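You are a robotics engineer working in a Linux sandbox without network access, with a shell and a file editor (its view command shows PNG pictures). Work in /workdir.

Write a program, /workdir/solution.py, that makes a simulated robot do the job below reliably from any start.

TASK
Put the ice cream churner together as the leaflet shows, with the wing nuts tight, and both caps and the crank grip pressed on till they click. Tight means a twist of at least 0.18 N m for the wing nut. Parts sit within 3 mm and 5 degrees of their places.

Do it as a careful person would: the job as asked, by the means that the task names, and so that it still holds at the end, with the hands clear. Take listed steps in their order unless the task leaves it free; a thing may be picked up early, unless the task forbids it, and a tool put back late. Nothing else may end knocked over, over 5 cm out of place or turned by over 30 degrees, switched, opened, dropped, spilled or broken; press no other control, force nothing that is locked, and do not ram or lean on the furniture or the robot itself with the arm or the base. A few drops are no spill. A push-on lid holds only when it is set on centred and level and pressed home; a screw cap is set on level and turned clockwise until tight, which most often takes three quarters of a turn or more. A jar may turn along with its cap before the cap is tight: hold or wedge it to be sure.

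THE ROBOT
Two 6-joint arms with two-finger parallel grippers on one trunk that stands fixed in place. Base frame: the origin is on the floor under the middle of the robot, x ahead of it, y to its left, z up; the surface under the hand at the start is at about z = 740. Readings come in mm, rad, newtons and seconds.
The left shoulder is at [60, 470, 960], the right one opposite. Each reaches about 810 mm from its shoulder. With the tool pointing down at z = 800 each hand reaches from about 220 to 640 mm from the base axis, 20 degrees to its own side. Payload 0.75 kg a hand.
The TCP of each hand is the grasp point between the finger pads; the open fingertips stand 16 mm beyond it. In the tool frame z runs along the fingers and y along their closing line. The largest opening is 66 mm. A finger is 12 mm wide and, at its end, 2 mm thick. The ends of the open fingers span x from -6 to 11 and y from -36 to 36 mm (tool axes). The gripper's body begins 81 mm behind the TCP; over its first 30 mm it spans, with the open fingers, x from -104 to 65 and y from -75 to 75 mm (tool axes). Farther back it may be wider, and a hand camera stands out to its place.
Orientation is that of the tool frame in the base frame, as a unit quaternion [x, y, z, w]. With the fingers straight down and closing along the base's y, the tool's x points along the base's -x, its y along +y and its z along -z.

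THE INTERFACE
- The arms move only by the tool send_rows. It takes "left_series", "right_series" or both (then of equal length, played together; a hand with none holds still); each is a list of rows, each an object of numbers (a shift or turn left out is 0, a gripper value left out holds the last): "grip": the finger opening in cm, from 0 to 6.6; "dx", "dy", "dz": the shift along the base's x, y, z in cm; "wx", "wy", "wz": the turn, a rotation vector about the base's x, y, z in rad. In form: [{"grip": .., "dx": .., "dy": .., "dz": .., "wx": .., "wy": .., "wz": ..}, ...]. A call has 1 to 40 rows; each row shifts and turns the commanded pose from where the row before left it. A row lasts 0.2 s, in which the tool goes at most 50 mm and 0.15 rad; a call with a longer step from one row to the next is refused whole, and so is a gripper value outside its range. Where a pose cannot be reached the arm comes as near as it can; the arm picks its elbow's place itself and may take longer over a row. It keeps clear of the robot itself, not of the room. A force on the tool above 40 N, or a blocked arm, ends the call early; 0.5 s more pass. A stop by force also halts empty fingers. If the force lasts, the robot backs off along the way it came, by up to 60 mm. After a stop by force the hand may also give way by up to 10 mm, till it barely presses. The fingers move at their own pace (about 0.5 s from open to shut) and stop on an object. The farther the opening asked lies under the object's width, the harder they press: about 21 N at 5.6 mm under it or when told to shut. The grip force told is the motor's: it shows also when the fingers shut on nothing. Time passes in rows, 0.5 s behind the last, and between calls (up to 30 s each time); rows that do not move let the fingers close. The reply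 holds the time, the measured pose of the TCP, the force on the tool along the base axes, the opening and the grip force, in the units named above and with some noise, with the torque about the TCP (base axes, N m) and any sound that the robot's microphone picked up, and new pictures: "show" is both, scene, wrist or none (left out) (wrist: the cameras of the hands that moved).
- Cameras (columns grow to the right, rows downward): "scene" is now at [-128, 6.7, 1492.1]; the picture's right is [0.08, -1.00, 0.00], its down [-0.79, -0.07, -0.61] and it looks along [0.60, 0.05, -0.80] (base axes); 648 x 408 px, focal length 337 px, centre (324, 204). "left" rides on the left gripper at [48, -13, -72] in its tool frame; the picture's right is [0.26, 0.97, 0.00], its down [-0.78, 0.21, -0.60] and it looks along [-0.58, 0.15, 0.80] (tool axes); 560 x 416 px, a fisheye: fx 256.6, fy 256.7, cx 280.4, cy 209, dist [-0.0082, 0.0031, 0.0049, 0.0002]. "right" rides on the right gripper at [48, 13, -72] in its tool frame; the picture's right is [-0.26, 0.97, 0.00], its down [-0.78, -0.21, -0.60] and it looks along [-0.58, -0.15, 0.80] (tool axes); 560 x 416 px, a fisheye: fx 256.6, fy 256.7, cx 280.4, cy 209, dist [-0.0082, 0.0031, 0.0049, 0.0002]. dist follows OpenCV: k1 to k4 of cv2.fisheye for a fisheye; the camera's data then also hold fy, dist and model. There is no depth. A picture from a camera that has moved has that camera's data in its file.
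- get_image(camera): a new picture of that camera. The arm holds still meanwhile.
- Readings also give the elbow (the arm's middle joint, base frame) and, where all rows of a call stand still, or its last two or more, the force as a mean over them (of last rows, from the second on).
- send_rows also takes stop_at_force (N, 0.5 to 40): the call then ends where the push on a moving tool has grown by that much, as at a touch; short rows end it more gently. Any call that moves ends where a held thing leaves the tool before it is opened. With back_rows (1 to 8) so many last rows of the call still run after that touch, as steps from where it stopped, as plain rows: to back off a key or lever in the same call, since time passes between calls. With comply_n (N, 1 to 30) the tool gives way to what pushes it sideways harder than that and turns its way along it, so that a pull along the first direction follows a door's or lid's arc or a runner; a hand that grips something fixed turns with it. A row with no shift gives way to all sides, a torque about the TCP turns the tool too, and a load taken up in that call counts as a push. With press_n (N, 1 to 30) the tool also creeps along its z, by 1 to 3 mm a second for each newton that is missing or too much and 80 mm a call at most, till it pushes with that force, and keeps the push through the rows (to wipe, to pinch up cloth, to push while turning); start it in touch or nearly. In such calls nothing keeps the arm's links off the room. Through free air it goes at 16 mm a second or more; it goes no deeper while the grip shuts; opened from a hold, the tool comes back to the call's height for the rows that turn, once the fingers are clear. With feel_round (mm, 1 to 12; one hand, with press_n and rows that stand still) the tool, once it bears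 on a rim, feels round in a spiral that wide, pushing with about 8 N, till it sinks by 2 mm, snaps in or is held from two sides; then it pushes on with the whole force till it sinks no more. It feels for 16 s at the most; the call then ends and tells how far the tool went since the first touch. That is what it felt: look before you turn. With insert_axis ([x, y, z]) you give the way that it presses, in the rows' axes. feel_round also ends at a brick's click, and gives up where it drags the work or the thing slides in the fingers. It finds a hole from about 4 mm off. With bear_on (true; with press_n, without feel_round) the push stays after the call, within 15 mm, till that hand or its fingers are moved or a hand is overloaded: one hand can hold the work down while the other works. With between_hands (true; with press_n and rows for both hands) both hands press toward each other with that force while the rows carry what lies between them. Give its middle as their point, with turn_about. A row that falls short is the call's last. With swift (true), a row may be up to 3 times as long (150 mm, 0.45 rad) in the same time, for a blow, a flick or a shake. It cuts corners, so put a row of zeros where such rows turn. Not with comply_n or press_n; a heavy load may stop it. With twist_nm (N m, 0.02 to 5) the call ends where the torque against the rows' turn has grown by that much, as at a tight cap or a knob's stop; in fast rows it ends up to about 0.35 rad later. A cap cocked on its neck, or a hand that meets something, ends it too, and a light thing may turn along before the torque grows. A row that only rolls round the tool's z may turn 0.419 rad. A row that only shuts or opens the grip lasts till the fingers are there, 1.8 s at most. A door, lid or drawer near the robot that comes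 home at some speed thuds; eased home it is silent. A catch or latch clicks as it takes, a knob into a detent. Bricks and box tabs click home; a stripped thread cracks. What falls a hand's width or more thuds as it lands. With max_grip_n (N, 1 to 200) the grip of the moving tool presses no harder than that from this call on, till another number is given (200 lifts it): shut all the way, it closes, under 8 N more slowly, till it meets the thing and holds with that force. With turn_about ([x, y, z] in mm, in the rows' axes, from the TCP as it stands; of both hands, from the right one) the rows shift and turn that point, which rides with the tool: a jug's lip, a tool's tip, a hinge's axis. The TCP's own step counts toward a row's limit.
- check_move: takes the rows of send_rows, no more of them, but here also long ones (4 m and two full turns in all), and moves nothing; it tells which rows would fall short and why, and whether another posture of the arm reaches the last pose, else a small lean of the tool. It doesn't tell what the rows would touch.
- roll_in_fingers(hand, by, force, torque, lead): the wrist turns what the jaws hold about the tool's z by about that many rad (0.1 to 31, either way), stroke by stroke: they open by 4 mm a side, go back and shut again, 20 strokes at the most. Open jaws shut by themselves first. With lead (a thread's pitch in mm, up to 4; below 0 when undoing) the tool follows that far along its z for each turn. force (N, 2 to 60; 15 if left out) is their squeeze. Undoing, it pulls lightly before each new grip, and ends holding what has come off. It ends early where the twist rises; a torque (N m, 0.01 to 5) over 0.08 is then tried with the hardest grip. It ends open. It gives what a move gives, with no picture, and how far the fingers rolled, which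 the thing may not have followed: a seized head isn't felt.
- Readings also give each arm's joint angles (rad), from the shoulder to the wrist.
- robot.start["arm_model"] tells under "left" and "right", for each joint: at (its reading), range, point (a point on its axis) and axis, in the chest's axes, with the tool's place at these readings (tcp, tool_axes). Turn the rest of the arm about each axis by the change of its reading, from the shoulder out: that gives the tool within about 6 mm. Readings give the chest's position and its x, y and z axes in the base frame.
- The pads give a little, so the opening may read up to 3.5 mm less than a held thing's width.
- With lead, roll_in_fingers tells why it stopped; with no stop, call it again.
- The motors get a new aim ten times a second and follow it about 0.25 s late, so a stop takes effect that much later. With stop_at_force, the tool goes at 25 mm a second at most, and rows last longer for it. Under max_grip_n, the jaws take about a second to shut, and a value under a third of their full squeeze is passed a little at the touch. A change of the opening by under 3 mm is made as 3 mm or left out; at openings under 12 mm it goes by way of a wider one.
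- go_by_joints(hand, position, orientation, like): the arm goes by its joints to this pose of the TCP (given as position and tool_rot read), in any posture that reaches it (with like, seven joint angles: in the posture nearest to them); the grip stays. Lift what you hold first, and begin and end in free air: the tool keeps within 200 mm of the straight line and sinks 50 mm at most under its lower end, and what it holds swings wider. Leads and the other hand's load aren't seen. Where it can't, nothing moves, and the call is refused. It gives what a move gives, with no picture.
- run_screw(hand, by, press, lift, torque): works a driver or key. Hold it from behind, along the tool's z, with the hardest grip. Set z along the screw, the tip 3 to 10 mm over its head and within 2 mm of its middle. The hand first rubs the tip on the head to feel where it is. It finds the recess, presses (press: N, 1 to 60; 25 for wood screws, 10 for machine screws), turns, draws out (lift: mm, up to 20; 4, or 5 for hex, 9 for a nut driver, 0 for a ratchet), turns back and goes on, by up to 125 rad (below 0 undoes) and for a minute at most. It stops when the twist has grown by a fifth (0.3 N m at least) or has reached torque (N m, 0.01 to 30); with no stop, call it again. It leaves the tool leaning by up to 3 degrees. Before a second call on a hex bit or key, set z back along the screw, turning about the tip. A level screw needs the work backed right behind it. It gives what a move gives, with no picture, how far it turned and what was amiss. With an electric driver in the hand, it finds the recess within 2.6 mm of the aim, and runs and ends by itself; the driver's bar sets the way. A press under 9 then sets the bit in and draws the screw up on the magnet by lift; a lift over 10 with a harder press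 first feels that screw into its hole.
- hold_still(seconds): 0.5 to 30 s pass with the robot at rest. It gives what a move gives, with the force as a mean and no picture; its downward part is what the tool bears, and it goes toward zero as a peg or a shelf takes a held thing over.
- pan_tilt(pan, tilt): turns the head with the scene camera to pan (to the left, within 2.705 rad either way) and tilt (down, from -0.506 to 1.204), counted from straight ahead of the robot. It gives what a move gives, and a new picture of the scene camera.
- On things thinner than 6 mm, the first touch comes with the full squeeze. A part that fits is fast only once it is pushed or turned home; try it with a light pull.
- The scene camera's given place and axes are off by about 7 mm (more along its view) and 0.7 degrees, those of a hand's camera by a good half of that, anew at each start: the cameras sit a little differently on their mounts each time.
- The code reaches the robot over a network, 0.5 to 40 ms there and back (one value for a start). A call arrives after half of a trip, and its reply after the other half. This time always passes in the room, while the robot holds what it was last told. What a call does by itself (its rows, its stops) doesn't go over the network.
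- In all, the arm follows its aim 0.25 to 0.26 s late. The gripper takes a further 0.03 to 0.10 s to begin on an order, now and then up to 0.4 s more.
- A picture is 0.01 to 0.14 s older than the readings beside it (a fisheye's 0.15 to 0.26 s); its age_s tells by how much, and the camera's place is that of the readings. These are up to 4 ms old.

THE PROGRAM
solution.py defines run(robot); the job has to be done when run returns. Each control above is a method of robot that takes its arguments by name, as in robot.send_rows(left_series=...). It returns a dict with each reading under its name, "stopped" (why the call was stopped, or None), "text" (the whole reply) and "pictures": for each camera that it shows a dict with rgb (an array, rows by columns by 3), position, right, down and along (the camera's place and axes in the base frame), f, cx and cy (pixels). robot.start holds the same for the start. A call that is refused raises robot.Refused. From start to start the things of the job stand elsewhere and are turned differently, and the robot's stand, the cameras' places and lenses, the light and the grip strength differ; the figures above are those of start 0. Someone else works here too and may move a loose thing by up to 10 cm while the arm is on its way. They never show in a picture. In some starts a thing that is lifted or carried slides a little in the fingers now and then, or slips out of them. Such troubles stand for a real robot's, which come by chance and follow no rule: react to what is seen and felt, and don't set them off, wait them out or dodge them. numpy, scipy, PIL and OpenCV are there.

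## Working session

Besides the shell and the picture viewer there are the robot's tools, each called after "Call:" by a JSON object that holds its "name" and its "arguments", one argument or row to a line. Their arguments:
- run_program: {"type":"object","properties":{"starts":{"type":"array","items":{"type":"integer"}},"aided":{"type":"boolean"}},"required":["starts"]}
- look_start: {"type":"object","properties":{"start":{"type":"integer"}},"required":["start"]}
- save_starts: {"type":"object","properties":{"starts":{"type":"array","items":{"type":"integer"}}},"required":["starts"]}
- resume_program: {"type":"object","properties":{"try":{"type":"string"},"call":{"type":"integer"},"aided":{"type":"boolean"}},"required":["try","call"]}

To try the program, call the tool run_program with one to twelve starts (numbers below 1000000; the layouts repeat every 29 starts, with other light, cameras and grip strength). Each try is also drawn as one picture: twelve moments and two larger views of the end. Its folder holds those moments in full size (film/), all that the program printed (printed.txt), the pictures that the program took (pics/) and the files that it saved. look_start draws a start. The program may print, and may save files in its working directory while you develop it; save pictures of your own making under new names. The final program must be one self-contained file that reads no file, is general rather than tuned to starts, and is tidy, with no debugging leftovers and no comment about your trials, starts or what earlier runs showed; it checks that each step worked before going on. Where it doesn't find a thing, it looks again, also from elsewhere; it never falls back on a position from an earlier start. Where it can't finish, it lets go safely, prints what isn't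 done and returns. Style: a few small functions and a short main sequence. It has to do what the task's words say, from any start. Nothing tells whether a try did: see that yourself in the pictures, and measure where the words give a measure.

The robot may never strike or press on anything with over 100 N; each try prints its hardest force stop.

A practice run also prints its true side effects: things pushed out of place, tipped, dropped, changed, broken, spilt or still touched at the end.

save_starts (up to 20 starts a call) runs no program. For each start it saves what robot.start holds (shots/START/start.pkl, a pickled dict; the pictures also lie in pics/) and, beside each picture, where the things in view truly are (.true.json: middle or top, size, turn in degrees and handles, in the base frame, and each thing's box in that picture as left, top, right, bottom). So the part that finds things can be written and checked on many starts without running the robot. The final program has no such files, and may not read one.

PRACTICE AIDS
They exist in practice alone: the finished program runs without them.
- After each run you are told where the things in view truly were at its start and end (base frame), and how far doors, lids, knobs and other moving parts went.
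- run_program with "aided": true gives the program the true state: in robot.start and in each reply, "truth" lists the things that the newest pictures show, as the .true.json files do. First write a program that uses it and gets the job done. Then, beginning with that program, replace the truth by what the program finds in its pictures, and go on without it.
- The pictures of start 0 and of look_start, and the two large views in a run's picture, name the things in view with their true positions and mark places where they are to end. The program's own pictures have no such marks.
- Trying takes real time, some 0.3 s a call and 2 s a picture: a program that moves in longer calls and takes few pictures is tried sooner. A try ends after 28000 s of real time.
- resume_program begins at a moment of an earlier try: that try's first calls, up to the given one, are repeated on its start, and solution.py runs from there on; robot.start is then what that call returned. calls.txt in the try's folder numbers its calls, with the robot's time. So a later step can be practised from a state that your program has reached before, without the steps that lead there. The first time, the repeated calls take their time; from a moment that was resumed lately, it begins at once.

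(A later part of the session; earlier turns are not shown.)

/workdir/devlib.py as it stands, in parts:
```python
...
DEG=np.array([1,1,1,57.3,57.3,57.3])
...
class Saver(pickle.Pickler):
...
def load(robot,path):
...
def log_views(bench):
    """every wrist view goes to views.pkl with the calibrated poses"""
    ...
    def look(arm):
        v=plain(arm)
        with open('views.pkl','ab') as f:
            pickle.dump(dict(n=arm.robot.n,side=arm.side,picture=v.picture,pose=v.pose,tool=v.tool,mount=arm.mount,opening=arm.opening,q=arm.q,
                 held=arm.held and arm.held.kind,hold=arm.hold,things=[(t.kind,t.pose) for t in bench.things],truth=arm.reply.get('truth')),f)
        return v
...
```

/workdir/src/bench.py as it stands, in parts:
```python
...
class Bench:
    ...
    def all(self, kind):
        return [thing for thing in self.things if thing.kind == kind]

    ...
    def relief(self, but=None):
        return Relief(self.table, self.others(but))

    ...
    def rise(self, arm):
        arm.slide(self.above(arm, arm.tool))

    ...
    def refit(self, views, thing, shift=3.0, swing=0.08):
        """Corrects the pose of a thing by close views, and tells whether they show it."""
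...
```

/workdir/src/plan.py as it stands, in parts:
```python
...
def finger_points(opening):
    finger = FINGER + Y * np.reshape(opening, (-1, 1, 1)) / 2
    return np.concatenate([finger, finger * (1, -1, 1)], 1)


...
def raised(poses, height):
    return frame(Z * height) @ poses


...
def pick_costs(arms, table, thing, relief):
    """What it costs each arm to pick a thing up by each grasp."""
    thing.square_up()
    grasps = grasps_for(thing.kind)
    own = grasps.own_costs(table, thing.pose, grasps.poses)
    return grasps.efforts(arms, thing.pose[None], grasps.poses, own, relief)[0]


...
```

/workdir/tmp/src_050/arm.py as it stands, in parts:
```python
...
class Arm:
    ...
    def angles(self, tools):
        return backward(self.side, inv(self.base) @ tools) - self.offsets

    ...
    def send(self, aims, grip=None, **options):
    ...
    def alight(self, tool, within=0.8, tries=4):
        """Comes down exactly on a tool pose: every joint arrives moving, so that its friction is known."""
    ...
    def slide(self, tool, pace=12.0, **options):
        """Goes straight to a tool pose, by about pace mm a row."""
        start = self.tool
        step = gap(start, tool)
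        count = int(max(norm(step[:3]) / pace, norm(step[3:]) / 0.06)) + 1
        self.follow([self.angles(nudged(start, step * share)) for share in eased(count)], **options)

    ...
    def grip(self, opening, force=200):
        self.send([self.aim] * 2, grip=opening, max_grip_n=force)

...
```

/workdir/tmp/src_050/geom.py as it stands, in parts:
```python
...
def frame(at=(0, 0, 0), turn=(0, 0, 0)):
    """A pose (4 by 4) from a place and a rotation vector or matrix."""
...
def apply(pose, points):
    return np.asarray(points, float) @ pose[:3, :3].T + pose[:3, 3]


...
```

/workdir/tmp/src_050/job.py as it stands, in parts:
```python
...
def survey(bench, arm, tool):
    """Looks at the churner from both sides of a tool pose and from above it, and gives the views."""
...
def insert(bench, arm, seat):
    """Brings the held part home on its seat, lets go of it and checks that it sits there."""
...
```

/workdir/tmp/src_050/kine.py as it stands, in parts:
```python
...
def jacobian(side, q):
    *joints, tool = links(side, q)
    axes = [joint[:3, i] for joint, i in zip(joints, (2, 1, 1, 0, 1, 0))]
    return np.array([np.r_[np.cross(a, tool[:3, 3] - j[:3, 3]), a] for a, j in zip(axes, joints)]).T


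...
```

View /workdir/tmp/a.png

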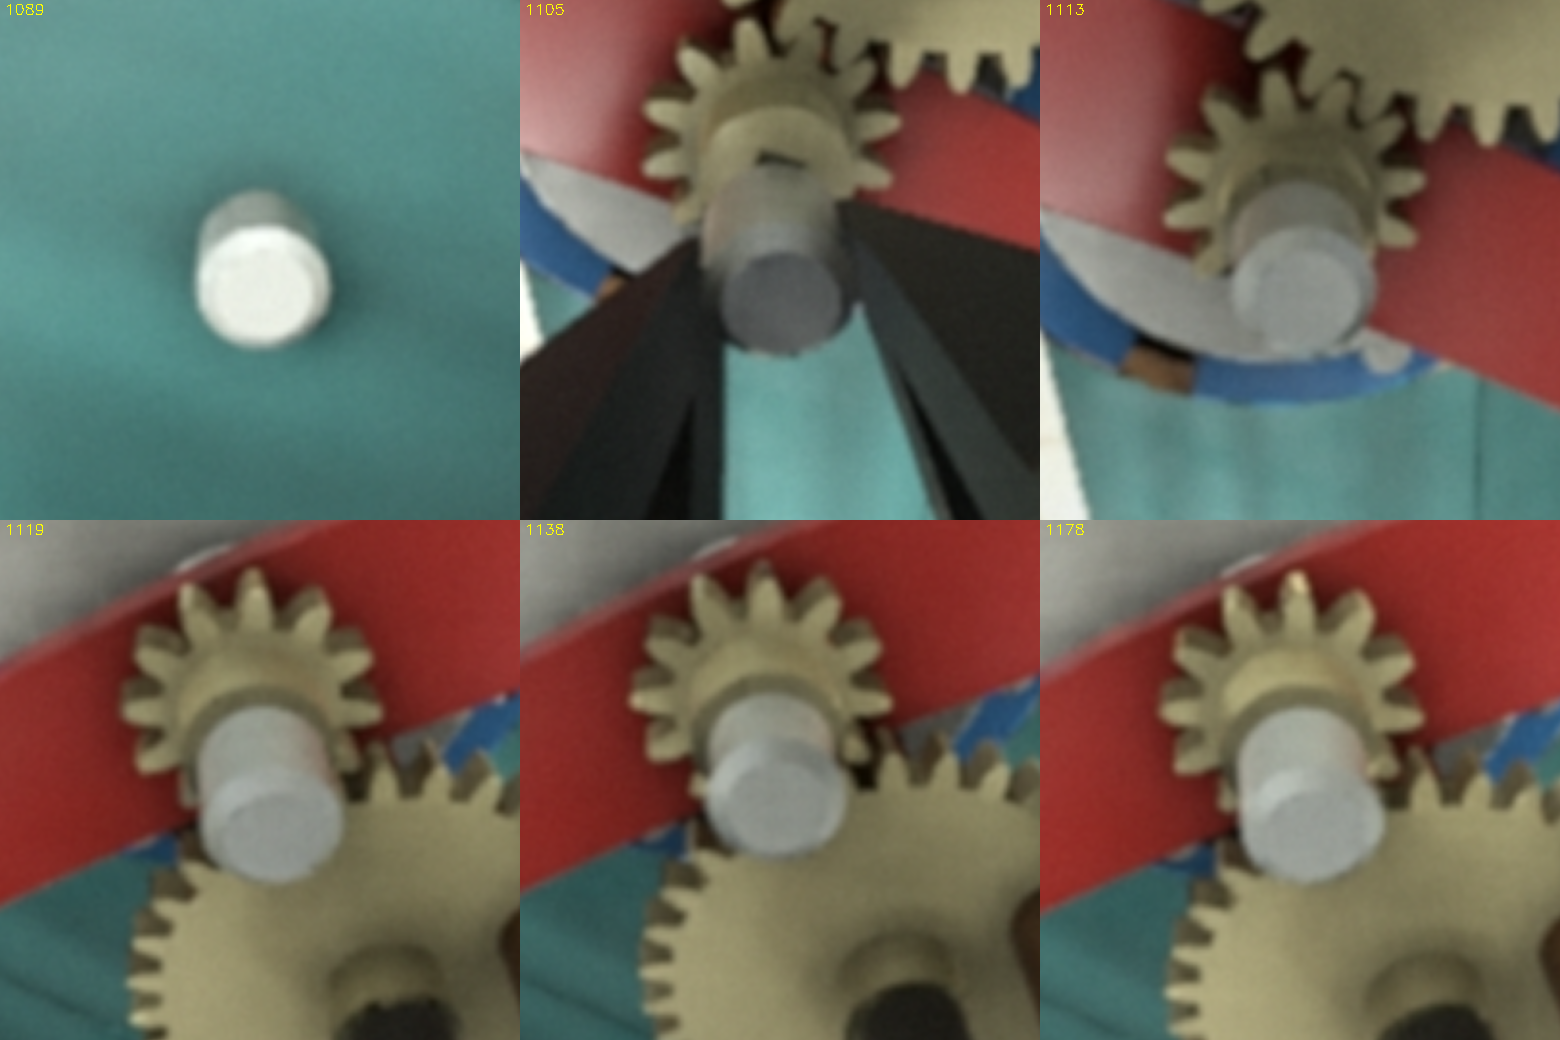

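```bash
cd /workdir && cat > solution.py <<'EOF'
import sys; sys.path.insert(0,'/workdir')
from devlib import *
def run(robot):
    r=robot.get_image(camera='scene')
    print(r['truth'].keys() if isinstance(r['truth'],dict) else '')
    for t in r['truth']['things'] if isinstance(r['truth'],dict) else r['truth']: print({k:t[k] for k in t if k!='box'})
    r=robot.get_image(camera='right')
    for t in r['truth']['things'] if isinstance(r['truth'],dict) else r['truth']: print({k:t[k] for k in t if k!='box'})
EOF
for r in 052_start46 052_start48 052_start51 052_start49 042_start41 042_start43 042_start37 042_start39 042_start56; do echo == $r; sed -n "$(grep -n 'carry .* small gear' runs/$r/printed.txt | tail -1| cut -d: -f1),+30p" runs/$r/printed.txt | grep -E "home|see .* small|push" | head -5; done
```

```text
== 052_start46
  see 767 small gear 0.74 [-0.7   0.46  0.55  0.02  0.03 -0.33]
  home [ 0.28  0.11  1.88 -0.02 -0.25 -0.51]
  see 795 small gear 0.73 [ 0.33 -0.07  0.84  0.03 -0.01 -0.15]
== 052_start48
  see 778 small gear 0.74 [-0.24  1.08 -0.09  0.    0.    0.01]
  home [ 0.36  0.64  1.48 -0.46 -0.24 -0.07]
  see 806 small gear 0.7 [-0.08  0.11  0.48 -0.02  0.01 -0.01]
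== 052_start51
  see 994 small gear 0.73 [ 0.34 -0.03  0.13  0.    0.01  0.38]
  home [ 1.    0.02  1.43  0.38  0.06 -0.35]
  see 1022 small gear 0.73 [ 0.27 -0.24  0.42  0.    0.01 -0.68]
== 052_start49
  see 834 small gear 0.72 [0.62 0.09 0.23 0.01 0.01 0.2 ]
  home [-0.59  0.74  1.96  1.03  0.59 -4.03]
  see 862 small gear 0.71 [-0.33  0.57  0.99 -0.02 -0.03 -2.9 ]
== 042_start41
  see 769 small gear 0.82 [-0.55  0.9   0.39  0.01 -0.01  0.08]
  home [-0.37  0.04  1.79 -0.36  0.22 -0.24]
  see 799 small gear 0.77 [ 0.05 -0.15  0.51 -0.03 -0.01 -0.46]
== 042_start43
  see 836 small gear 0.8 [ 1.16 -0.09  0.29 -0.01 -0.   -0.01]
  home [ 0.02 -0.27  1.26 -0.4  -0.12  0.19]
  see 862 small gear 0.73 [-0.24 -0.04  0.54 -0.02  0.01  0.49]
== 042_start37
  see 1028 small gear 0.75 [ 0.83  0.49  0.36  0.   -0.01  0.04]
  home [-0.35 -0.44  0.69  0.03  0.61 -0.2 ]
  see 1051 small gear 0.73 [-0.23  0.08  0.59 -0.01  0.01 -0.05]
== 042_start39
  see 1045 small gear 0.71 [-0.04 -0.67  0.57 -0.03  0.02  0.29]
  home [-0.46  0.26  2.53  0.16 -0.08  0.28]
  see 1071 small gear 0.68 [-0.17  0.74  0.93 -0.03 -0.01  0.32]
== 042_start56
  see 756 small gear 0.73 [ 0.11  0.1  -0.03  0.    0.   -0.03]
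  home [-0.14  0.28  2.53  0.36 -0.5   0.17]
  see 781 small gear 0.74 [ 0.01  0.18  0.62 -0.01 -0.01 -0.45]
```

Call:
{"name": "resume_program", "arguments": {
  "try": "052_start50",
  "call": 1113,
  "aided": true
}}

```text
start 50: the program ran to its end; ended at 2741 s after 2 calls; force stops 0; side effects: none; picture: runs/053_start50/film.png
truly, at the start (base frame, mm): churn tub middle [433.0, 73.0, 823.0], turned -168.0 degrees; cold pack middle [684.0, 144.0, 789.0], turned -157.0 degrees; cold pack middle [431.0, 366.0, 789.0], turned 167.0 degrees; cold pack middle [527.0, 389.0, 789.0], turned -100.0 degrees; cold pack middle [627.0, 40.0, 789.0], turned -43.0 degrees; churn can middle [641.0, 505.0, 797.0], turned -158.0 degrees; churn dasher middle [523.0, 295.0, 826.0], turned -117.0 degrees; churn lid middle [332.0, 324.0, 753.0], turned 176.0 degrees; churn bridge middle [625.0, -231.0, 774.0], turned 119.0 degrees; small gear middle [449.0, -433.0, 750.0], turned 33.0 degrees; large gear middle [413.0, -172.0, 754.0], turned 33.0 degrees; wing nut middle [541.0, -77.0, 746.0], turned 146.0 degrees; wing nut middle [373.0, -61.0, 746.0], turned -31.0 degrees; black axle cap middle [555.0, -404.0, 748.0], turned 112.0 degrees; wooden crank grip middle [619.0, -59.0, 749.0], turned -163.0 degrees
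truly, at the end (base frame, mm): churn tub middle [354.0, -88.0, 823.0], turned 150.0 degrees; cold pack middle [304.0, -102.0, 801.0], turned -165.0 degrees; cold pack middle [341.0, -38.0, 801.0], turned 105.0 degrees; cold pack middle [404.0, -74.0, 801.0], turned 16.0 degrees; cold pack middle [369.0, -137.0, 801.0], turned -72.0 degrees; churn can middle [355.0, -88.0, 809.0], turned 118.0 degrees; churn dasher middle [355.0, -87.0, 842.0], turned 157.0 degrees; churn lid middle [354.0, -88.0, 874.0], turned -9.0 degrees; churn bridge middle [368.0, -65.0, 908.0], turned 150.0 degrees; small gear middle [355.0, -87.0, 907.0], turned -26.0 degrees; large gear middle [383.0, -40.0, 912.0], turned 148.0 degrees; wing nut middle [433.0, -133.0, 907.0], turned 116.0 degrees; wing nut middle [276.0, -44.0, 907.0], turned 1.0 degrees; white shaft cap middle [354.0, -87.0, 928.0], turned -53.0 degrees; black axle cap middle [382.0, -39.0, 926.0], turned -101.0 degrees; wooden crank grip middle [358.0, -24.0, 928.0], turned -164.0 degrees
re': [382.0, -39.0, 926.0], 'size': [18.0, 18.0, 16.0], 'yaw': -101.0, 'tilt': 0, 'foot_top_z': [918.0, 934.0]}
{'name': 'wooden crank grip', 'centre': [358.0, -24.0, 928.0], 'size': [19.0, 19.0, 45.0], 'yaw': -164.0, 'tilt': 0, 'foot_top_z': [906.0, 951.0]}
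{'name': 'churn tub', 'centre': [354.0, -88.0, 823.0], 'size': [200.0, 156.0, 166.0], 'yaw': 150.0, 'tilt': 0, 'foot_top_z': [740.0, 906.0]}
{'name': 'cold pack', 'centre': [304.0, -102.0, 801.0], 'size': [31.0, 84.0, 99.0], 'yaw': -165.0, 'tilt': 0, 'foot_top_z': [752.0, 851.0]}
{'name': 'cold pack', 'centre': [341.0, -38.0, 801.0], 'size': [31.0, 84.0, 99.0], 'yaw': 105.0, 'tilt': 0, 'foot_top_z': [752.0, 851.0]}
{'name': 'cold pack', 'centre': [404.0, -74.0, 801.0], 'size': [31.0, 84.0, 99.0], 'yaw': 16.0, 'tilt': 0, 'foot_top_z': [752.0, 851.0]}
{'name': 'cold pack', 'centre': [369.0, -137.0, 801.0], 'size': [31.0, 84.0, 99.0], 'yaw': -72.0, 'tilt': 0, 'foot_top_z': [752.0, 851.0]}
{'name': 'churn can', 'centre': [355.0, -88.0, 809.0], 'size': [84.0, 84.0, 115.0], 'yaw': 118.0, 'tilt': 0, 'foot_top_z': [752.0, 867.0]}
{'name': 'churn dasher', 'centre': [355.0, -87.0, 842.0], 'size': [76.0, 76.0, 172.0], 'yaw': 157.0, 'tilt': 0, 'foot_top_z': [756.0, 928.0]}
{'name': 'churn lid', 'centre': [354.0, -88.0, 874.0], 'size': [88.0, 88.0, 26.0], 'yaw': -9.0, 'tilt': 1, 'foot_top_z': [860.0, 888.0]}
{'name': 'churn bridge', 'centre': [368.0, -65.0, 908.0], 'size': [206.0, 87.0, 38.0], 'yaw': 150.0, 'tilt': 0, 'foot_top_z': [889.0, 927.0]}
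{'name': 'small gear', 'centre': [355.0, -87.0, 907.0], 'size': [34.0, 34.0, 20.0], 'yaw': -26.0, 'tilt': 0, 'foot_top_z': [897.0, 917.0]}
{'name': 'large gear', 'centre': [383.0, -40.0, 912.0], 'size': [84.0, 84.0, 28.0], 'yaw': 148.0, 'tilt': 0, 'foot_top_z': [898.0, 926.0]}
{'name': 'wing nut', 'centre': [433.0, -133.0, 907.0], 'size': [34.0, 15.0, 20.0], 'yaw': 116.0, 'tilt': 0, 'foot_top_z': [897.0, 917.0]}
{'name': 'wing nut', 'centre': [276.0, -44.0, 907.0], 'size': [34.0, 15.0, 20.0], 'yaw': 1.0, 'tilt': 0, 'foot_top_z': [897.0, 917.0]}
{'name': 'white shaft cap', 'centre': [354.0, -87.0, 928.0], 'size': [15.0, 15.0, 16.0], 'yaw': -53.0, 'tilt': 0, 'foot_top_z': [920.0, 936.0]}
{'name': 'black axle cap', 'centre': [382.0, -39.0, 926.0], 'size': [18.0, 18.0, 16.0], 'yaw': -101.0, 'tilt': 0, 'foot_top_z': [918.0, 934.0]}
{'name': 'wooden crank grip', 'centre': [358.0, -24.0, 928.0], 'size': [19.0, 19.0, 45.0], 'yaw': -164.0, 'tilt': 0, 'foot_top_z': [906.0, 951.0]}
```

```bash
cd /workdir && for r in runs/04[2-9]* runs/052*; do echo == $r; grep -E "^  press|HEARD|^carry.*(cap|grip)" $r/printed.txt | awk '/^carry/{c=$0;next}{if(c){print c;c=""};print}' | cut -c1-90 | head -34; done 2>/dev/null | grep -v "^== runs/04[3-9]" | head -190
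```

```text
== runs/042_start37
carry 1105 grip right 0.26 [ 450.4  -464.56  762.03]
  press 14 [ 0.33 -0.25 -0.47 -0.19  0.01 -0.26]  None
  HEARD 1131  snap
  press 20 [ 1.36 -0.29 -1.62 -0.18 -0.18 -0.42]  snap None
carry 1135 black cap right 0.29 [ 337.34 -266.7   748.  ]
  press 14 [ 0.59  0.13  1.87 -0.07 -0.01 -0.07]  None
  HEARD 1164  snap
  press 20 [ 0.23  0.11  0.73 -0.1  -0.13 -0.08]  snap None
carry 1168 white cap right 0.27 [ 477.97 -373.61  748.07]
  press 14 [ 0.45 -1.03  1.7  -0.24  0.13 -0.03]  None
  HEARD 1193  snap
  press 20 [-0.06 -0.56  0.55 -0.18  0.42 -0.14]  snap None
== runs/042_start39
carry 1099 grip right 1.58 [ 331.06 -344.18  749.5 ]
  HEARD 1124  snap
  press 14 [-0.95  0.21 -0.69 -0.25  0.22  0.03]  snap None
carry 1128 black cap right 0.36 [ 560.91 -263.48  748.  ]
  press 14 [ 0.53 -0.17  1.57 -0.27  0.22  0.02]  None
  press 20 [ 0.64 -0.08  1.46 -0.22  0.2  -0.05]  None
  press 26 [ 0.74 -0.63 -1.1  -0.5   0.24 -0.04]  None
  press 32 [ 0.92 -0.79 -5.43 -0.52  0.23 -0.02]  None
  press 36 [ 0.95 -0.72 -5.41 -0.31  0.21 -0.04]  None
carry 1200 black cap right 0.36 [ 556.9  -260.03  748.  ]
  press 14 [ 0.03 -0.58  0.9  -0.31  0.01 -0.11]  None
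  press 20 [ 0.45 -0.19  0.75 -0.17 -0.02 -0.15]  None
  press 26 [ 0.31 -0.71 -1.89 -0.4   0.12 -0.16]  None
  press 32 [ 0.45 -1.26 -6.42 -0.48  0.27 -0.01]  None
  press 36 [ 0.67 -1.16 -6.54 -0.39  0.03 -0.01]  None
carry 1274 black cap right 0.36 [ 559.87 -257.84  748.  ]
  press 14 [ 0.49 -0.26  1.49 -0.07  0.08  0.03]  None
  press 20 [ 0.55  0.06  1.3  -0.02  0.03 -0.03]  None
  press 26 [ 0.53 -1.   -1.44 -0.25  0.09 -0.01]  None
  HEARD 1301  snap
  press 32 [ 0.11 -0.86 -6.63 -0.57  0.15  0.02]  snap None
carry 1305 white cap right 0.3 [ 453.05 -303.97  748.  ]
  press 14 [-0.44 -0.43  3.51  0.13  0.23 -0.18]  None
  press 20 [-0.54 -0.95  3.47 -0.08  0.31 -0.17]  None
  HEARD 1334  snap
  press 26 [-0.77 -0.72 -0.51 -0.24  0.53 -0.09]  snap None
== runs/042_start41
carry 831 grip right 2.37 [ 420.08 -285.82  748.92]
  HEARD 860  snap
  press 14 [-0.15  0.78 -1.11 -0.16 -0.46  0.16]  snap None
carry 864 black cap right 0.78 [ 244.32 -170.78  748.  ]
  press 14 [-1.41 -0.92  0.59 -0.29  0.42 -0.04]  None
  press 20 [-1.29 -1.    0.67 -0.32  0.36  0.13]  None
  press 26 [-1.16 -0.85  0.29 -0.32  0.33  0.01]  None
  press 32 [-0.72 -0.51 -0.41 -0.27  0.21 -0.04]  None
  press 36 [-0.48 -1.02 -2.91 -0.46  0.34 -0.09]  None
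carry 943 black cap right 0.78 [ 243.91 -170.75  748.  ]
  press 14 [-1.39 -0.64  1.3  -0.41  0.42 -0.08]  None
  press 20 [-1.11 -0.31  0.91 -0.33  0.45 -0.06]  None
  press 26 [-0.76 -0.17  0.31 -0.29  0.27 -0.11]  None
  press 32 [-0.64 -0.92 -1.18 -0.47  0.23  0.02]  None
  press 36 [ 0.02 -1.1  -3.86 -0.47  0.05 -0.22]  None
carry 1022 black cap right 0.78 [ 243.67 -167.68  748.  ]
  press 14 [-1.19 -0.    1.05 -0.19  0.24 -0.01]  None
  press 20 [-1.16  0.06  0.98 -0.06  0.3   0.02]  None
  press 26 [-0.97 -0.45  0.56 -0.11  0.28  0.07]  None
  HEARD 1054  snap
  press 32 [-1.23 -0.85 -1.52 -0.35  0.29  0.03]  snap None
carry 1058 white cap right 1.21 [ 196.34 -369.15  748.  ]
  press 14 [ 1.53 -0.06  0.51  0.11 -0.04 -0.21]  None
  press 20 [ 1.08 -0.46 -0.72  0.12  0.14 -0.45]  None
  press 26 [ 0.86 -0.4  -1.08  0.23  0.22 -0.4 ]  None
  press 32 [ 0.17 -0.3  -2.36  0.43  0.45 -0.58]  None
  press 36 [-0.08 -0.6  -4.4   0.16  0.36 -0.32]  None
carry 1133 white cap right 1.2 [ 201.15 -367.5   748.  ]
  press 14 [-1.43 -0.51  0.23 -0.2   0.33  0.03]  None
  press 20 [-1.79 -0.62 -1.47 -0.39  0.17  0.29]  None
  press 26 [-0.67 -0.31 -1.96 -0.25 -0.16  0.2 ]  None
  press 32 [-0.52 -0.87 -2.67 -0.31 -0.12  0.34]  None
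  press 36 [-0.62 -1.61 -4.65 -0.44 -0.14  0.27]  None
carry 1206 white cap right 1.2 [ 200.61 -365.56  748.  ]
== runs/042_start42
== runs/042_start43
carry 894 grip right 2.17 [ 585.94 -122.52  749.5 ]
  HEARD 916  snap
  press 14 [-0.24  1.29 -1.02 -0.06 -0.23  0.07]  snap None
carry 920 black cap right 0.48 [ 239.57 -255.02  748.  ]
  press 14 [-1.1  -0.33  0.08 -0.18  0.16  0.12]  None
  HEARD 949  snap
  press 20 [-1.32 -0.48 -1.23 -0.26  0.23  0.07]  snap None
carry 953 white cap right 0.31 [ 361.87 -511.65  748.  ]
  press 14 [ 0.22 -0.33  1.34 -0.22 -0.02 -0.13]  None
  HEARD 976  snap
  press 20 [-0.62 -0.97  0.51 -0.48  0.14 -0.08]  snap None
== runs/042_start56
carry 812 grip right 1.94 [ 344.47 -268.05  749.5 ]
  HEARD 838  snap
  press 14 [-0.57 -1.22 -0.51  0.08  0.52 -0.08]  snap None
carry 842 black cap right 0.27 [ 437.09 -303.82  748.  ]
  press 14 [ 0.37  0.67  0.67 -0.08 -0.19 -0.02]  None
  HEARD 868  snap
  press 20 [ 0.02  0.53 -0.25 -0.12 -0.1  -0.02]  snap None
carry 872 white cap right 0.66 [453.58 -55.94 748.  ]
  press 14 [ 0.25 -0.38  1.97 -0.2  -0.02 -0.12]  None
  HEARD 900  snap
  press 20 [ 0.46 -0.54  0.96 -0.34 -0.07 -0.04]  snap None
  pressed [ 2.08 -2.76  9.84 -0.47 -0.81 -0.1 ] [-2.7, 0.5, 10.4]
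  pressed [ 3.68  2.94  8.7   0.7  -0.98  0.1 ] [1.8, 0.4, 7.9]
  pressed [-1.74  1.29  8.78 -0.28  0.6  -0.53] [-7.6, -2.4, 24.1]
== runs/052_start46
carry 830 grip right 0.41 [ 488.19 -153.75  762.88]
  HEARD 853  snap
  press 14 [-0.67  0.25 -1.12 -0.44  0.15 -0.01] True
carry 857 black cap right 0.46 [ 282.78 -288.58  748.  ]
  press 14 [ 0.54  0.67  1.41 -0.03 -0.01  0.08] False
  HEARD 879  snap
  press 20 [ 0.06  0.21 -0.38 -0.15  0.05  0.08] True
carry 883 white cap right 0.3 [ 437.61 -215.85  748.  ]
  press 14 [ 1.13  0.53  3.    0.04 -0.21 -0.03] False
  HEARD 906  snap
  press 20 [ 1.16  0.16  1.61 -0.33 -0.09 -0.03] True
== runs/052_start47
== runs/052_start48
carry 837 grip right 2.34 [ 447.45 -213.82  749.5 ]
  HEARD 861  snap
  press 14 [-0.54 -0.55  0.21 -0.09  0.29 -0.2 ] True
carry 865 black cap right 0.51 [ 250.61 -332.96  748.  ]
  press 14 [-0.14 -0.21  1.36 -0.14  0.01  0.01] False
  HEARD 891  snap
  press 20 [-0.07  0.1   0.03  0.01 -0.06 -0.06] True
carry 895 white cap right 1.3 [416.37 -77.42 748.  ]
  press 14 [ 0.62 -0.    1.59  0.1   0.02 -0.35] False
  HEARD 918  snap
  press 20 [ 0.14 -0.67  0.39 -0.01  0.24 -0.51] True
== runs/052_start49
== runs/052_start50
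carry 1029 grip right 10.53 [621.36 -56.94 749.5 ]
  HEARD 1055  snap
  press 14 [-1.   -0.48 -1.28  0.01  0.35 -0.13] True
carry 1059 black cap right 0.4 [ 557.01 -401.9   748.  ]
  press 14 [ 0.97  0.23  0.59 -0.09  0.1   0.04] False
  HEARD 1082  snap
  press 20 [ 0.6  -0.16 -3.42 -0.37  0.2  -0.  ] True
carry 1086 white cap right 0.28 [ 457.85 -324.26  748.  ]
  press 14 [-0.03 -0.26  0.92 -0.11  0.16 -0.14] False
  press 20 [-0.44 -0.36 -1.89 -0.19  0.37 -0.16] False
  press 18 [ 0.07 -0.74  0.23 -0.17  0.24 -0.  ] False
  press 26 [-0.43 -1.45 -1.56 -0.41  0.31  0.02] False
  press 32 [-0.04 -1.35 -1.57 -0.35  0.2   0.07] False
  press 37 [-0.01 -1.22 -1.56 -0.26  0.16  0.07] False
carry 1144 white cap right 0.29 [356.52 -85.26 926.81]
  press 14 [-0.36 -0.26  2.14 -0.04  0.2  -0.04] False
  press 20 [-0.45 -0.34  0.23 -0.18  0.4  -0.1 ] False
  press 18 [ 0.17 -0.93  0.23 -0.6   0.48 -0.2 ] False
  press 26 [-0.54 -1.56 -1.27 -0.71  0.55 -0.19] False
  press 32 [-0.21 -1.56 -1.25 -0.52  0.41 -0.2 ] False
  press 37 [-0.21 -1.46 -1.27 -0.49  0.39 -0.2 ] False
carry 1202 white cap right 0.29 [356.47 -85.22 926.81]
  press 14 [-0.36 -0.05  0.99 -0.17  0.09  0.04] False
  press 20 [-0.28 -0.37 -2.24 -0.5   0.24  0.04] False
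  press 18 [ 0.88 -1.91  0.45 -0.38  0.29 -0.3 ] False
  press 26 [ 0.21 -2.68 -1.46 -0.56  0.41 -0.29] False
  press 32 [ 0.98 -2.49 -1.38 -0.38  0.26 -0.37] False
  press 37 [ 0.88 -2.21 -1.36 -0.24  0.23 -0.4 ] False
carry 1258 white cap right 0.28 [356.09 -85.29 926.56]
  press 14 [ 0.04  0.62  1.83  0.1   0.23 -0.24] False
  press 20 [-0.05 -0.41  0.45 -0.19  0.31 -0.17] False
  press 18 [ 0.06 -1.37  0.61 -0.24  0.13  0.04] False
  press 26 [-0.8  -1.84 -1.19 -0.42  0.31 -0.17] False
  press 32 [-0.62 -1.68 -1.19 -0.24  0.19 -0.18] False
== runs/052_start51
carry 1073 grip right 1.48 [ 394.51 -432.7   749.  ]
  HEARD 1098  snap
  press 14 [ 0.77 -0.95 -0.84  0.13  0.41 -0.39] True
carry 1102 black cap right 0.33 [ 265.58 -350.28  748.  ]
  press 14 [ 0.43 -0.62  1.75  0.04  0.03 -0.11] False
  HEARD 1131  snap
  press 20 [ 0.53 -0.51  0.73  0.01  0.09 -0.12] True
carry 1135 white cap right 0.3 [ 481.36 -475.63  747.88]
  press 14 [ 0.07 -1.15  3.28 -0.23  0.02 -0.05] False
  HEARD 1160  snap
  press 20 [ 0.19 -1.44  2.17 -0.29  0.14 -0.11] True
```

```bash
cd /workdir && cat > solution.py <<'EOF'
import sys; sys.path.insert(0,'/workdir')
from devlib import *
import job
from job import *
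def tr(robot,tag=''):
    r=robot.get_image(camera='right')
    T=r['truth']['things'] if isinstance(r['truth'],dict) else r['truth']
    print(tag,[(t['name'][:7],t['centre'],t['yaw'],t['tilt'],t['foot_top_z']) for t in T if any(k in t['name'] for k in ('white','dasher','small'))])
def run(robot):
    r,bench=load(robot,'052_start50/m1113'); log_views(bench)
    thing=bench.all('white cap')[0]
    costs = pick_costs(bench.arms, bench.table, thing, bench.relief(thing))
    arm, grasp = np.unravel_index(costs.argmin(), costs.shape)
    arm, tool = bench.arms[arm], thing.pose @ grasps_for(thing.kind).poses[grasp]
    bench.refit(survey(bench, arm, tool), thing, 1, 0.02)
    tips = apply(tool, finger_points(0)[0])
    top = apply(thing.pose, Z * thing.shape.points[:, 2].max())
    print('tool',tool,'top',top,'low tips',tips[tips[:, 2] < tips[:, 2].min() + 0.7]-tool[:3,3])
    tool, arm.pressed = frame(top - tips[tips[:, 2] < tips[:, 2].min() + 0.7].mean(0)) @ tool, thing
    arm.grip(0)
    arm.slide(raised(tool, 16))
    arm.alight(raised(tool, 5))
    arm.slide(tool, pace=6)
    print(gap(tool,arm.tool)*DEG); tr(r,'touch'); arm.look()
    for force in (12,18,22,26):
        q = arm.angles(raised(tool, gap(tool, arm.tool)[2] - 1))
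        rest, push = q + arm.sag(q), -jacobian(arm.side, q + arm.offsets)[2] * force / STIFFNESS
        arm.send([rest + push * share for share in (0.15, 0.3, 0.45, 0.6, 0.75, 0.9, 1, 1, 1, 1)])
        print(force,gap(tool,arm.tool)*DEG,arm.reply['right_wrist_force'],thing.tight); tr(r); arm.look()
        arm.send([rest + push * share for share in (0.7,0.4,0.15)])
    for k in range(2):
      for dx,dy in ((0,3),(0,6),(3,3),(6,0),(3,-3),(0,-6),(-3,-3),(-6,0),(0,0)):
        q = arm.angles(frame((dx*(k+1),dy*(k+1),-2.5))@tool)
        arm.send([q+arm.sag(q)+push*0.7]*3)
        print(dx,dy,gap(tool,arm.tool)*DEG,arm.reply['right_wrist_force'],thing.tight); tr(r)
        if thing.tight: break
    bench.rise(arm); tr(r,'end'); arm.look()
EOF
```

```text
(no output)
```

Call:
{"name": "resume_program", "arguments": {
  "try": "052_start50",
  "call": 1113,
  "aided": true
}}

```text
start 50: the program ran to its end; ended at 2800 s after 54 calls; force stops 0; side effects: none; picture: runs/054_start50/film.png
truly, at the start (base frame, mm): churn tub middle [433.0, 73.0, 823.0], turned -168.0 degrees; cold pack middle [684.0, 144.0, 789.0], turned -157.0 degrees; cold pack middle [431.0, 366.0, 789.0], turned 167.0 degrees; cold pack middle [527.0, 389.0, 789.0], turned -100.0 degrees; cold pack middle [627.0, 40.0, 789.0], turned -43.0 degrees; churn can middle [641.0, 505.0, 797.0], turned -158.0 degrees; churn dasher middle [523.0, 295.0, 826.0], turned -117.0 degrees; churn lid middle [332.0, 324.0, 753.0], turned 176.0 degrees; churn bridge middle [625.0, -231.0, 774.0], turned 119.0 degrees; small gear middle [449.0, -433.0, 750.0], turned 33.0 degrees; large gear middle [413.0, -172.0, 754.0], turned 33.0 degrees; wing nut middle [541.0, -77.0,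 746.0], turned 146.0 degrees; wing nut middle [373.0, -61.0, 746.0], turned -31.0 degrees; black axle cap middle [555.0, -404.0, 748.0], turned 112.0 degrees; wooden crank grip middle [619.0, -59.0, 749.0], turned -163.0 degrees
truly, at the end (base frame, mm): churn tub middle [354.0, -88.0, 823.0], turned 150.0 degrees; cold pack middle [304.0, -102.0, 801.0], turned -165.0 degrees; cold pack middle [341.0, -38.0, 801.0], turned 105.0 degrees; cold pack middle [404.0, -74.0, 801.0], turned 16.0 degrees; cold pack middle [369.0, -137.0, 801.0], turned -72.0 degrees; churn can middle [355.0, -88.0, 809.0], turned 118.0 degrees; churn lid middle [354.0, -87.0, 874.0], turned -9.0 degrees; churn bridge middle [368.0, -65.0, 908.0], turned 150.0 degrees; small gear middle [355.0, -87.0, 907.0], turned -27.0 degrees; large gear middle [383.0, -39.0, 912.0], turned 148.0 degrees; wing nut middle [433.0, -132.0, 907.0], turned 116.0 degrees; wing nut middle [276.0, -44.0, 907.0], turned 1.0 degrees; white shaft cap middle [355.0, -87.0, 927.0], turned -55.0 degrees; black axle cap middle [382.0, -39.0, 926.0], turned -101.0 degrees; wooden crank grip middle [358.0, -24.0, 928.0], turned -164.0 degrees; wooden rest middle [598.0, -281.0, 747.0], turned -100.0 degrees
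-88.0, 926.0], -54.0, 8, [917.0, 936.0])]
26 [ 0.45 -1.98 -1.6  -0.34  0.11 -0.09] [0.2, 0.6, 26.8] False
 [('small g', [355.0, -87.0, 907.0], -27.0, 0, [897.0, 917.0]), ('white s', [355.0, -87.0, 926.0], -54.0, 8, [917.0, 936.0])]
0 3 [ 0.55 -1.66 -1.5  -0.47  0.27 -0.09] [-3.4, -5.0, 17.1] False
 [('small g', [355.0, -87.0, 907.0], -27.0, 0, [897.0, 917.0]), ('white s', [355.0, -87.0, 926.0], -54.0, 8, [917.0, 936.0])]
0 6 [ 1.03 -1.33 -1.6  -0.71  0.44 -0.15] [-5.4, -8.9, 18.4] False
 [('small g', [355.0, -87.0, 907.0], -27.0, 0, [897.0, 917.0]), ('white s', [355.0, -87.0, 926.0], -54.0, 7, [917.0, 936.0])]
3 3 [ 1.44 -1.52 -1.58 -0.63  0.5  -0.2 ] [-3.9, -6.0, 19.4] False
 [('small g', [355.0, -87.0, 907.0], -27.0, 0, [897.0, 917.0]), ('white s', [355.0, -87.0, 926.0], -54.0, 7, [917.0, 936.0])]
6 0 [ 2.05 -1.35 -1.48 -0.47  0.52 -0.02] [-3.8, -3.8, 19.1] False
 [('small g', [355.0, -87.0, 907.0], -27.0, 0, [897.0, 917.0]), ('white s', [355.0, -87.0, 926.0], -54.0, 7, [917.0, 935.0])]
3 -3 [ 1.54 -1.98 -1.67 -0.15  0.32  0.04] [1.7, 4.1, 20.6] False
 [('small g', [355.0, -87.0, 907.0], -27.0, 0, [897.0, 917.0]), ('white s', [355.0, -87.0, 926.0], -54.0, 7, [917.0, 936.0])]
0 -6 [-0.12 -3.76 -1.65  0.19  0.15  0.03] [4.8, 7.5, 19.4] False
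 [('small g', [354.0, -88.0, 907.0], -27.0, 0, [897.0, 917.0]), ('white s', [354.0, -89.0, 926.0], -54.0, 9, [917.0, 936.0])]
-3 -3 [-0.44 -3.59 -1.65  0.22  0.15 -0.08] [2.2, 2.4, 18.5] False
 [('small g', [354.0, -88.0, 907.0], -27.0, 0, [897.0, 917.0]), ('white s', [354.0, -89.0, 926.0], -54.0, 9, [917.0, 936.0])]
-6 0 [-1.05 -3.18 -1.47  0.14  0.02 -0.25] [1.8, 1.1, 18.5] False
 [('small g', [354.0, -88.0, 907.0], -27.0, 0, [897.0, 917.0]), ('white s', [353.0, -88.0, 926.0], -55.0, 9, [917.0, 936.0])]
0 0 [-0.45 -2.24 -1.44 -0.04  0.22 -0.26] [-3.7, -4.6, 16.4] False
 [('small g', [354.0, -87.0, 907.0], -27.0, 0, [897.0, 917.0]), ('white s', [354.0, -88.0, 926.0], -55.0, 8, [917.0, 936.0])]
0 3 [ 0.43 -0.77 -1.67 -0.57  0.54 -0.25] [-5.0, -8.5, 17.8] False
 [('small g', [355.0, -87.0, 907.0], -27.0, 0, [897.0, 917.0]), ('white s', [355.0, -87.0, 926.0], -55.0, 6, [917.0, 935.0])]
  HEARD 1163  snap
0 6 [ 1.78  1.13 -1.15 -1.15  0.7  -0.67] [-8.1, -14.2, 20.1] True
 [('small g', [355.0, -86.0, 907.0], -27.0, 0, [897.0, 917.0]), ('white s', [355.0, -86.0, 926.0], -55.0, 1, [918.0, 935.0])]
end [('small g', [355.0, -87.0, 907.0], -27.0, 0, [897.0, 917.0]), ('white s', [355.0, -87.0, 927.0], -55.0, 0, [919.0, 935.0])]
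```

```bash
cd /workdir && cat $(ls -d runs/* | tail -1)/printed.txt
```

```text
  churner 0.39 [ 0.33  1.55  0.04 -0.01  0.02 -0.28] 2
  see 1119 white cap 0.56 [ 0.04  0.24  1.59 -0.04 -0.08  0.  ]
tool [[ -0.63  -0.77   0.11 356.25]
 [ -0.76   0.64   0.13 -86.4 ]
 [ -0.17  -0.    -0.98 941.57]
 [  0.     0.     0.     1.  ]] top [356.34 -84.91 936.4 ] low tips [[ -1.41  -1.71 -17.29]
 [ -3.58  -3.   -17.76]
 [ -2.72  -0.62 -17.29]
 [ -2.92  -3.54 -17.76]
 [ -4.23  -2.46 -17.76]
 [ -1.41  -1.71 -17.29]
 [ -2.27  -4.08 -17.76]
 [ -0.1   -2.79 -17.29]
 [ -2.92  -3.54 -17.76]
 [ -1.61  -4.62 -17.76]]
[ 0.42 -0.95  1.33 -0.2   0.12  0.11]
touch [('small g', [355.0, -87.0, 907.0], -26.0, 0, [897.0, 917.0]), ('white s', [354.0, -87.0, 928.0], -53.0, 0, [920.0, 936.0])]
12 [ 0.53 -0.95  0.02 -0.16  0.05  0.11] [0.1, 1.7, 11.0] False
 [('small g', [355.0, -87.0, 907.0], -26.0, 0, [897.0, 917.0]), ('white s', [354.0, -87.0, 928.0], -53.0, 1, [919.0, 936.0])]
18 [ 0.72 -2.37 -1.49 -0.6   0.2  -0.04] [0.6, -1.1, 16.5] False
 [('small g', [355.0, -87.0, 907.0], -26.0, 0, [897.0, 917.0]), ('white s', [355.0, -88.0, 926.0], -54.0, 8, [917.0, 936.0])]
22 [ 0.82 -2.37 -1.51 -0.57  0.18 -0.04] [-3.0, -2.9, 20.6] False
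 [('small g', [355.0, -87.0, 907.0], -26.0, 0, [897.0, 917.0]), ('white s', [355.0, -88.0, 926.0], -54.0, 8, [917.0, 936.0])]
26 [ 0.45 -1.98 -1.6  -0.34  0.11 -0.09] [0.2, 0.6, 26.8] False
 [('small g', [355.0, -87.0, 907.0], -27.0, 0, [897.0, 917.0]), ('white s', [355.0, -87.0, 926.0], -54.0, 8, [917.0, 936.0])]
0 3 [ 0.55 -1.66 -1.5  -0.47  0.27 -0.09] [-3.4, -5.0, 17.1] False
 [('small g', [355.0, -87.0, 907.0], -27.0, 0, [897.0, 917.0]), ('white s', [355.0, -87.0, 926.0], -54.0, 8, [917.0, 936.0])]
0 6 [ 1.03 -1.33 -1.6  -0.71  0.44 -0.15] [-5.4, -8.9, 18.4] False
 [('small g', [355.0, -87.0, 907.0], -27.0, 0, [897.0, 917.0]), ('white s', [355.0, -87.0, 926.0], -54.0, 7, [917.0, 936.0])]
3 3 [ 1.44 -1.52 -1.58 -0.63  0.5  -0.2 ] [-3.9, -6.0, 19.4] False
 [('small g', [355.0, -87.0, 907.0], -27.0, 0, [897.0, 917.0]), ('white s', [355.0, -87.0, 926.0], -54.0, 7, [917.0, 936.0])]
6 0 [ 2.05 -1.35 -1.48 -0.47  0.52 -0.02] [-3.8, -3.8, 19.1] False
 [('small g', [355.0, -87.0, 907.0], -27.0, 0, [897.0, 917.0]), ('white s', [355.0, -87.0, 926.0], -54.0, 7, [917.0, 935.0])]
3 -3 [ 1.54 -1.98 -1.67 -0.15  0.32  0.04] [1.7, 4.1, 20.6] False
 [('small g', [355.0, -87.0, 907.0], -27.0, 0, [897.0, 917.0]), ('white s', [355.0, -87.0, 926.0], -54.0, 7, [917.0, 936.0])]
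0 -6 [-0.12 -3.76 -1.65  0.19  0.15  0.03] [4.8, 7.5, 19.4] False
 [('small g', [354.0, -88.0, 907.0], -27.0, 0, [897.0, 917.0]), ('white s', [354.0, -89.0, 926.0], -54.0, 9, [917.0, 936.0])]
-3 -3 [-0.44 -3.59 -1.65  0.22  0.15 -0.08] [2.2, 2.4, 18.5] False
 [('small g', [354.0, -88.0, 907.0], -27.0, 0, [897.0, 917.0]), ('white s', [354.0, -89.0, 926.0], -54.0, 9, [917.0, 936.0])]
-6 0 [-1.05 -3.18 -1.47  0.14  0.02 -0.25] [1.8, 1.1, 18.5] False
 [('small g', [354.0, -88.0, 907.0], -27.0, 0, [897.0, 917.0]), ('white s', [353.0, -88.0, 926.0], -55.0, 9, [917.0, 936.0])]
0 0 [-0.45 -2.24 -1.44 -0.04  0.22 -0.26] [-3.7, -4.6, 16.4] False
 [('small g', [354.0, -87.0, 907.0], -27.0, 0, [897.0, 917.0]), ('white s', [354.0, -88.0, 926.0], -55.0, 8, [917.0, 936.0])]
0 3 [ 0.43 -0.77 -1.67 -0.57  0.54 -0.25] [-5.0, -8.5, 17.8] False
 [('small g', [355.0, -87.0, 907.0], -27.0, 0, [897.0, 917.0]), ('white s', [355.0, -87.0, 926.0], -55.0, 6, [917.0, 935.0])]
  HEARD 1163  snap
0 6 [ 1.78  1.13 -1.15 -1.15  0.7  -0.67] [-8.1, -14.2, 20.1] True
 [('small g', [355.0, -86.0, 907.0], -27.0, 0, [897.0, 917.0]), ('white s', [355.0, -86.0, 926.0], -55.0, 1, [918.0, 935.0])]
end [('small g', [355.0, -87.0, 907.0], -27.0, 0, [897.0, 917.0]), ('white s', [355.0, -87.0, 927.0], -55.0, 0, [919.0, 935.0])]
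```

```bash
cd /workdir && cat src/kine.py | sed -n 1,60p; cat ed.py
```

```text
from geom import *


# ---------------------------------------------------------------- kinematics

SIDES = {"left": 1, "right": -1}
UPPER, FORE, HAND = np.array([59.55, 0, 300]), 300.0, 199.75
LOWEST = np.array([-2.6, -1.5, 0.40, -2.0, 0.15, -2.95])
HIGHEST = np.array([2.6, 1.24, 2.9, 2.0, 2.1, 2.95])


def shoulder(side):
    return np.array([60, 470 * SIDES[side], 960.0])


def links(side, q):
    """The frames of the six joints and of the tool."""
    steps = ((shoulder(side), Z, q[0]), (0 * X, Y, q[1]), (UPPER, Y, q[2] - np.pi / 2), (0 * X, X, q[3]),
             (FORE * X, Y, q[4]), (0 * X, X, q[5]), (HAND * X, Y, np.pi / 2))
    frames = [np.eye(4)]
    for at, axis, angle in steps:
        frames.append(frames[-1] @ frame(at, axis * angle))
    return frames[1:]


def forward(side, q):
    return links(side, q)[-1]


def jacobian(side, q):
    *joints, tool = links(side, q)
    axes = [joint[:3, i] for joint, i in zip(joints, (2, 1, 1, 0, 1, 0))]
    return np.array([np.r_[np.cross(a, tool[:3, 3] - j[:3, 3]), a] for a, j in zip(axes, joints)]).T


def backward(side, tools):
    """The joint angles for one tool pose or an array of them, with the elbow up and the wrist bent down."""
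    x, y, z = np.moveaxis(tools[..., :3, 3] - HAND * tools[..., :3, 2] - shoulder(side), -1, 0)
    upper, crank, span = norm(UPPER), np.arctan2(UPPER[0], UPPER[2]), np.sqrt(x * x + y * y + z * z)
    lift = np.arccos(np.clip((upper ** 2 + span ** 2 - FORE ** 2) / (2 * upper * span), -1, 1))
    fold = np.arccos(np.clip((upper ** 2 + FORE ** 2 - span ** 2) / (2 * upper * FORE), -1, 1))
    q = [np.arctan2(y, x), np.arctan2(np.hypot(x, y), z) - lift - crank, np.pi - fold + crank]
    c0, s0, c, s = np.cos(q[0]), np.sin(q[0]), np.sin(q[1] + q[2]), -np.cos(q[1] + q[2])
    forearm = np.moveaxis([[c0 * c, s0 * c, -s], [-s0, c0, 0 * s], [c0 * s, s0 * s, c]], (0, 1), (-2, -1))
    m = forearm @ tools[..., :3, :3]
    return np.stack(q + [np.arctan2(m[..., 1, 2], -m[..., 2, 2]), np.arccos(np.clip(m[..., 0, 2], -1, 1)),
                         np.arctan2(m[..., 0, 1], -m[..., 0, 0])], -1)


def leeway(q):
    """How far a posture is from the nearest joint limit (rad, below zero if beyond it)."""
    return np.minimum(q - LOWEST, HIGHEST - q).min(-1)


def tool_pose(at, heading, tilt=0.0, roll=0.0):
    """The tool pointing down, tilted toward the heading, then rolled about its own axis."""
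    return frame(at, Z * heading) @ turned(Y, np.pi - tilt) @ turned(Z, roll)
def edit(name,*pairs):
    s=open(f'/workdir/src/{name}.py').read()
    for a,b in pairs:
        if isinstance(a,tuple):
            i=s.index(a[0]); j=s.index(a[1],i) if a[1] else len(s); s=s[:i]+b+s[j:]
        else:
            assert s.count(a)==1,(name,a,s.count(a)); s=s.replace(a,b)
    open(f'/workdir/src/{name}.py','w').write(s)
```

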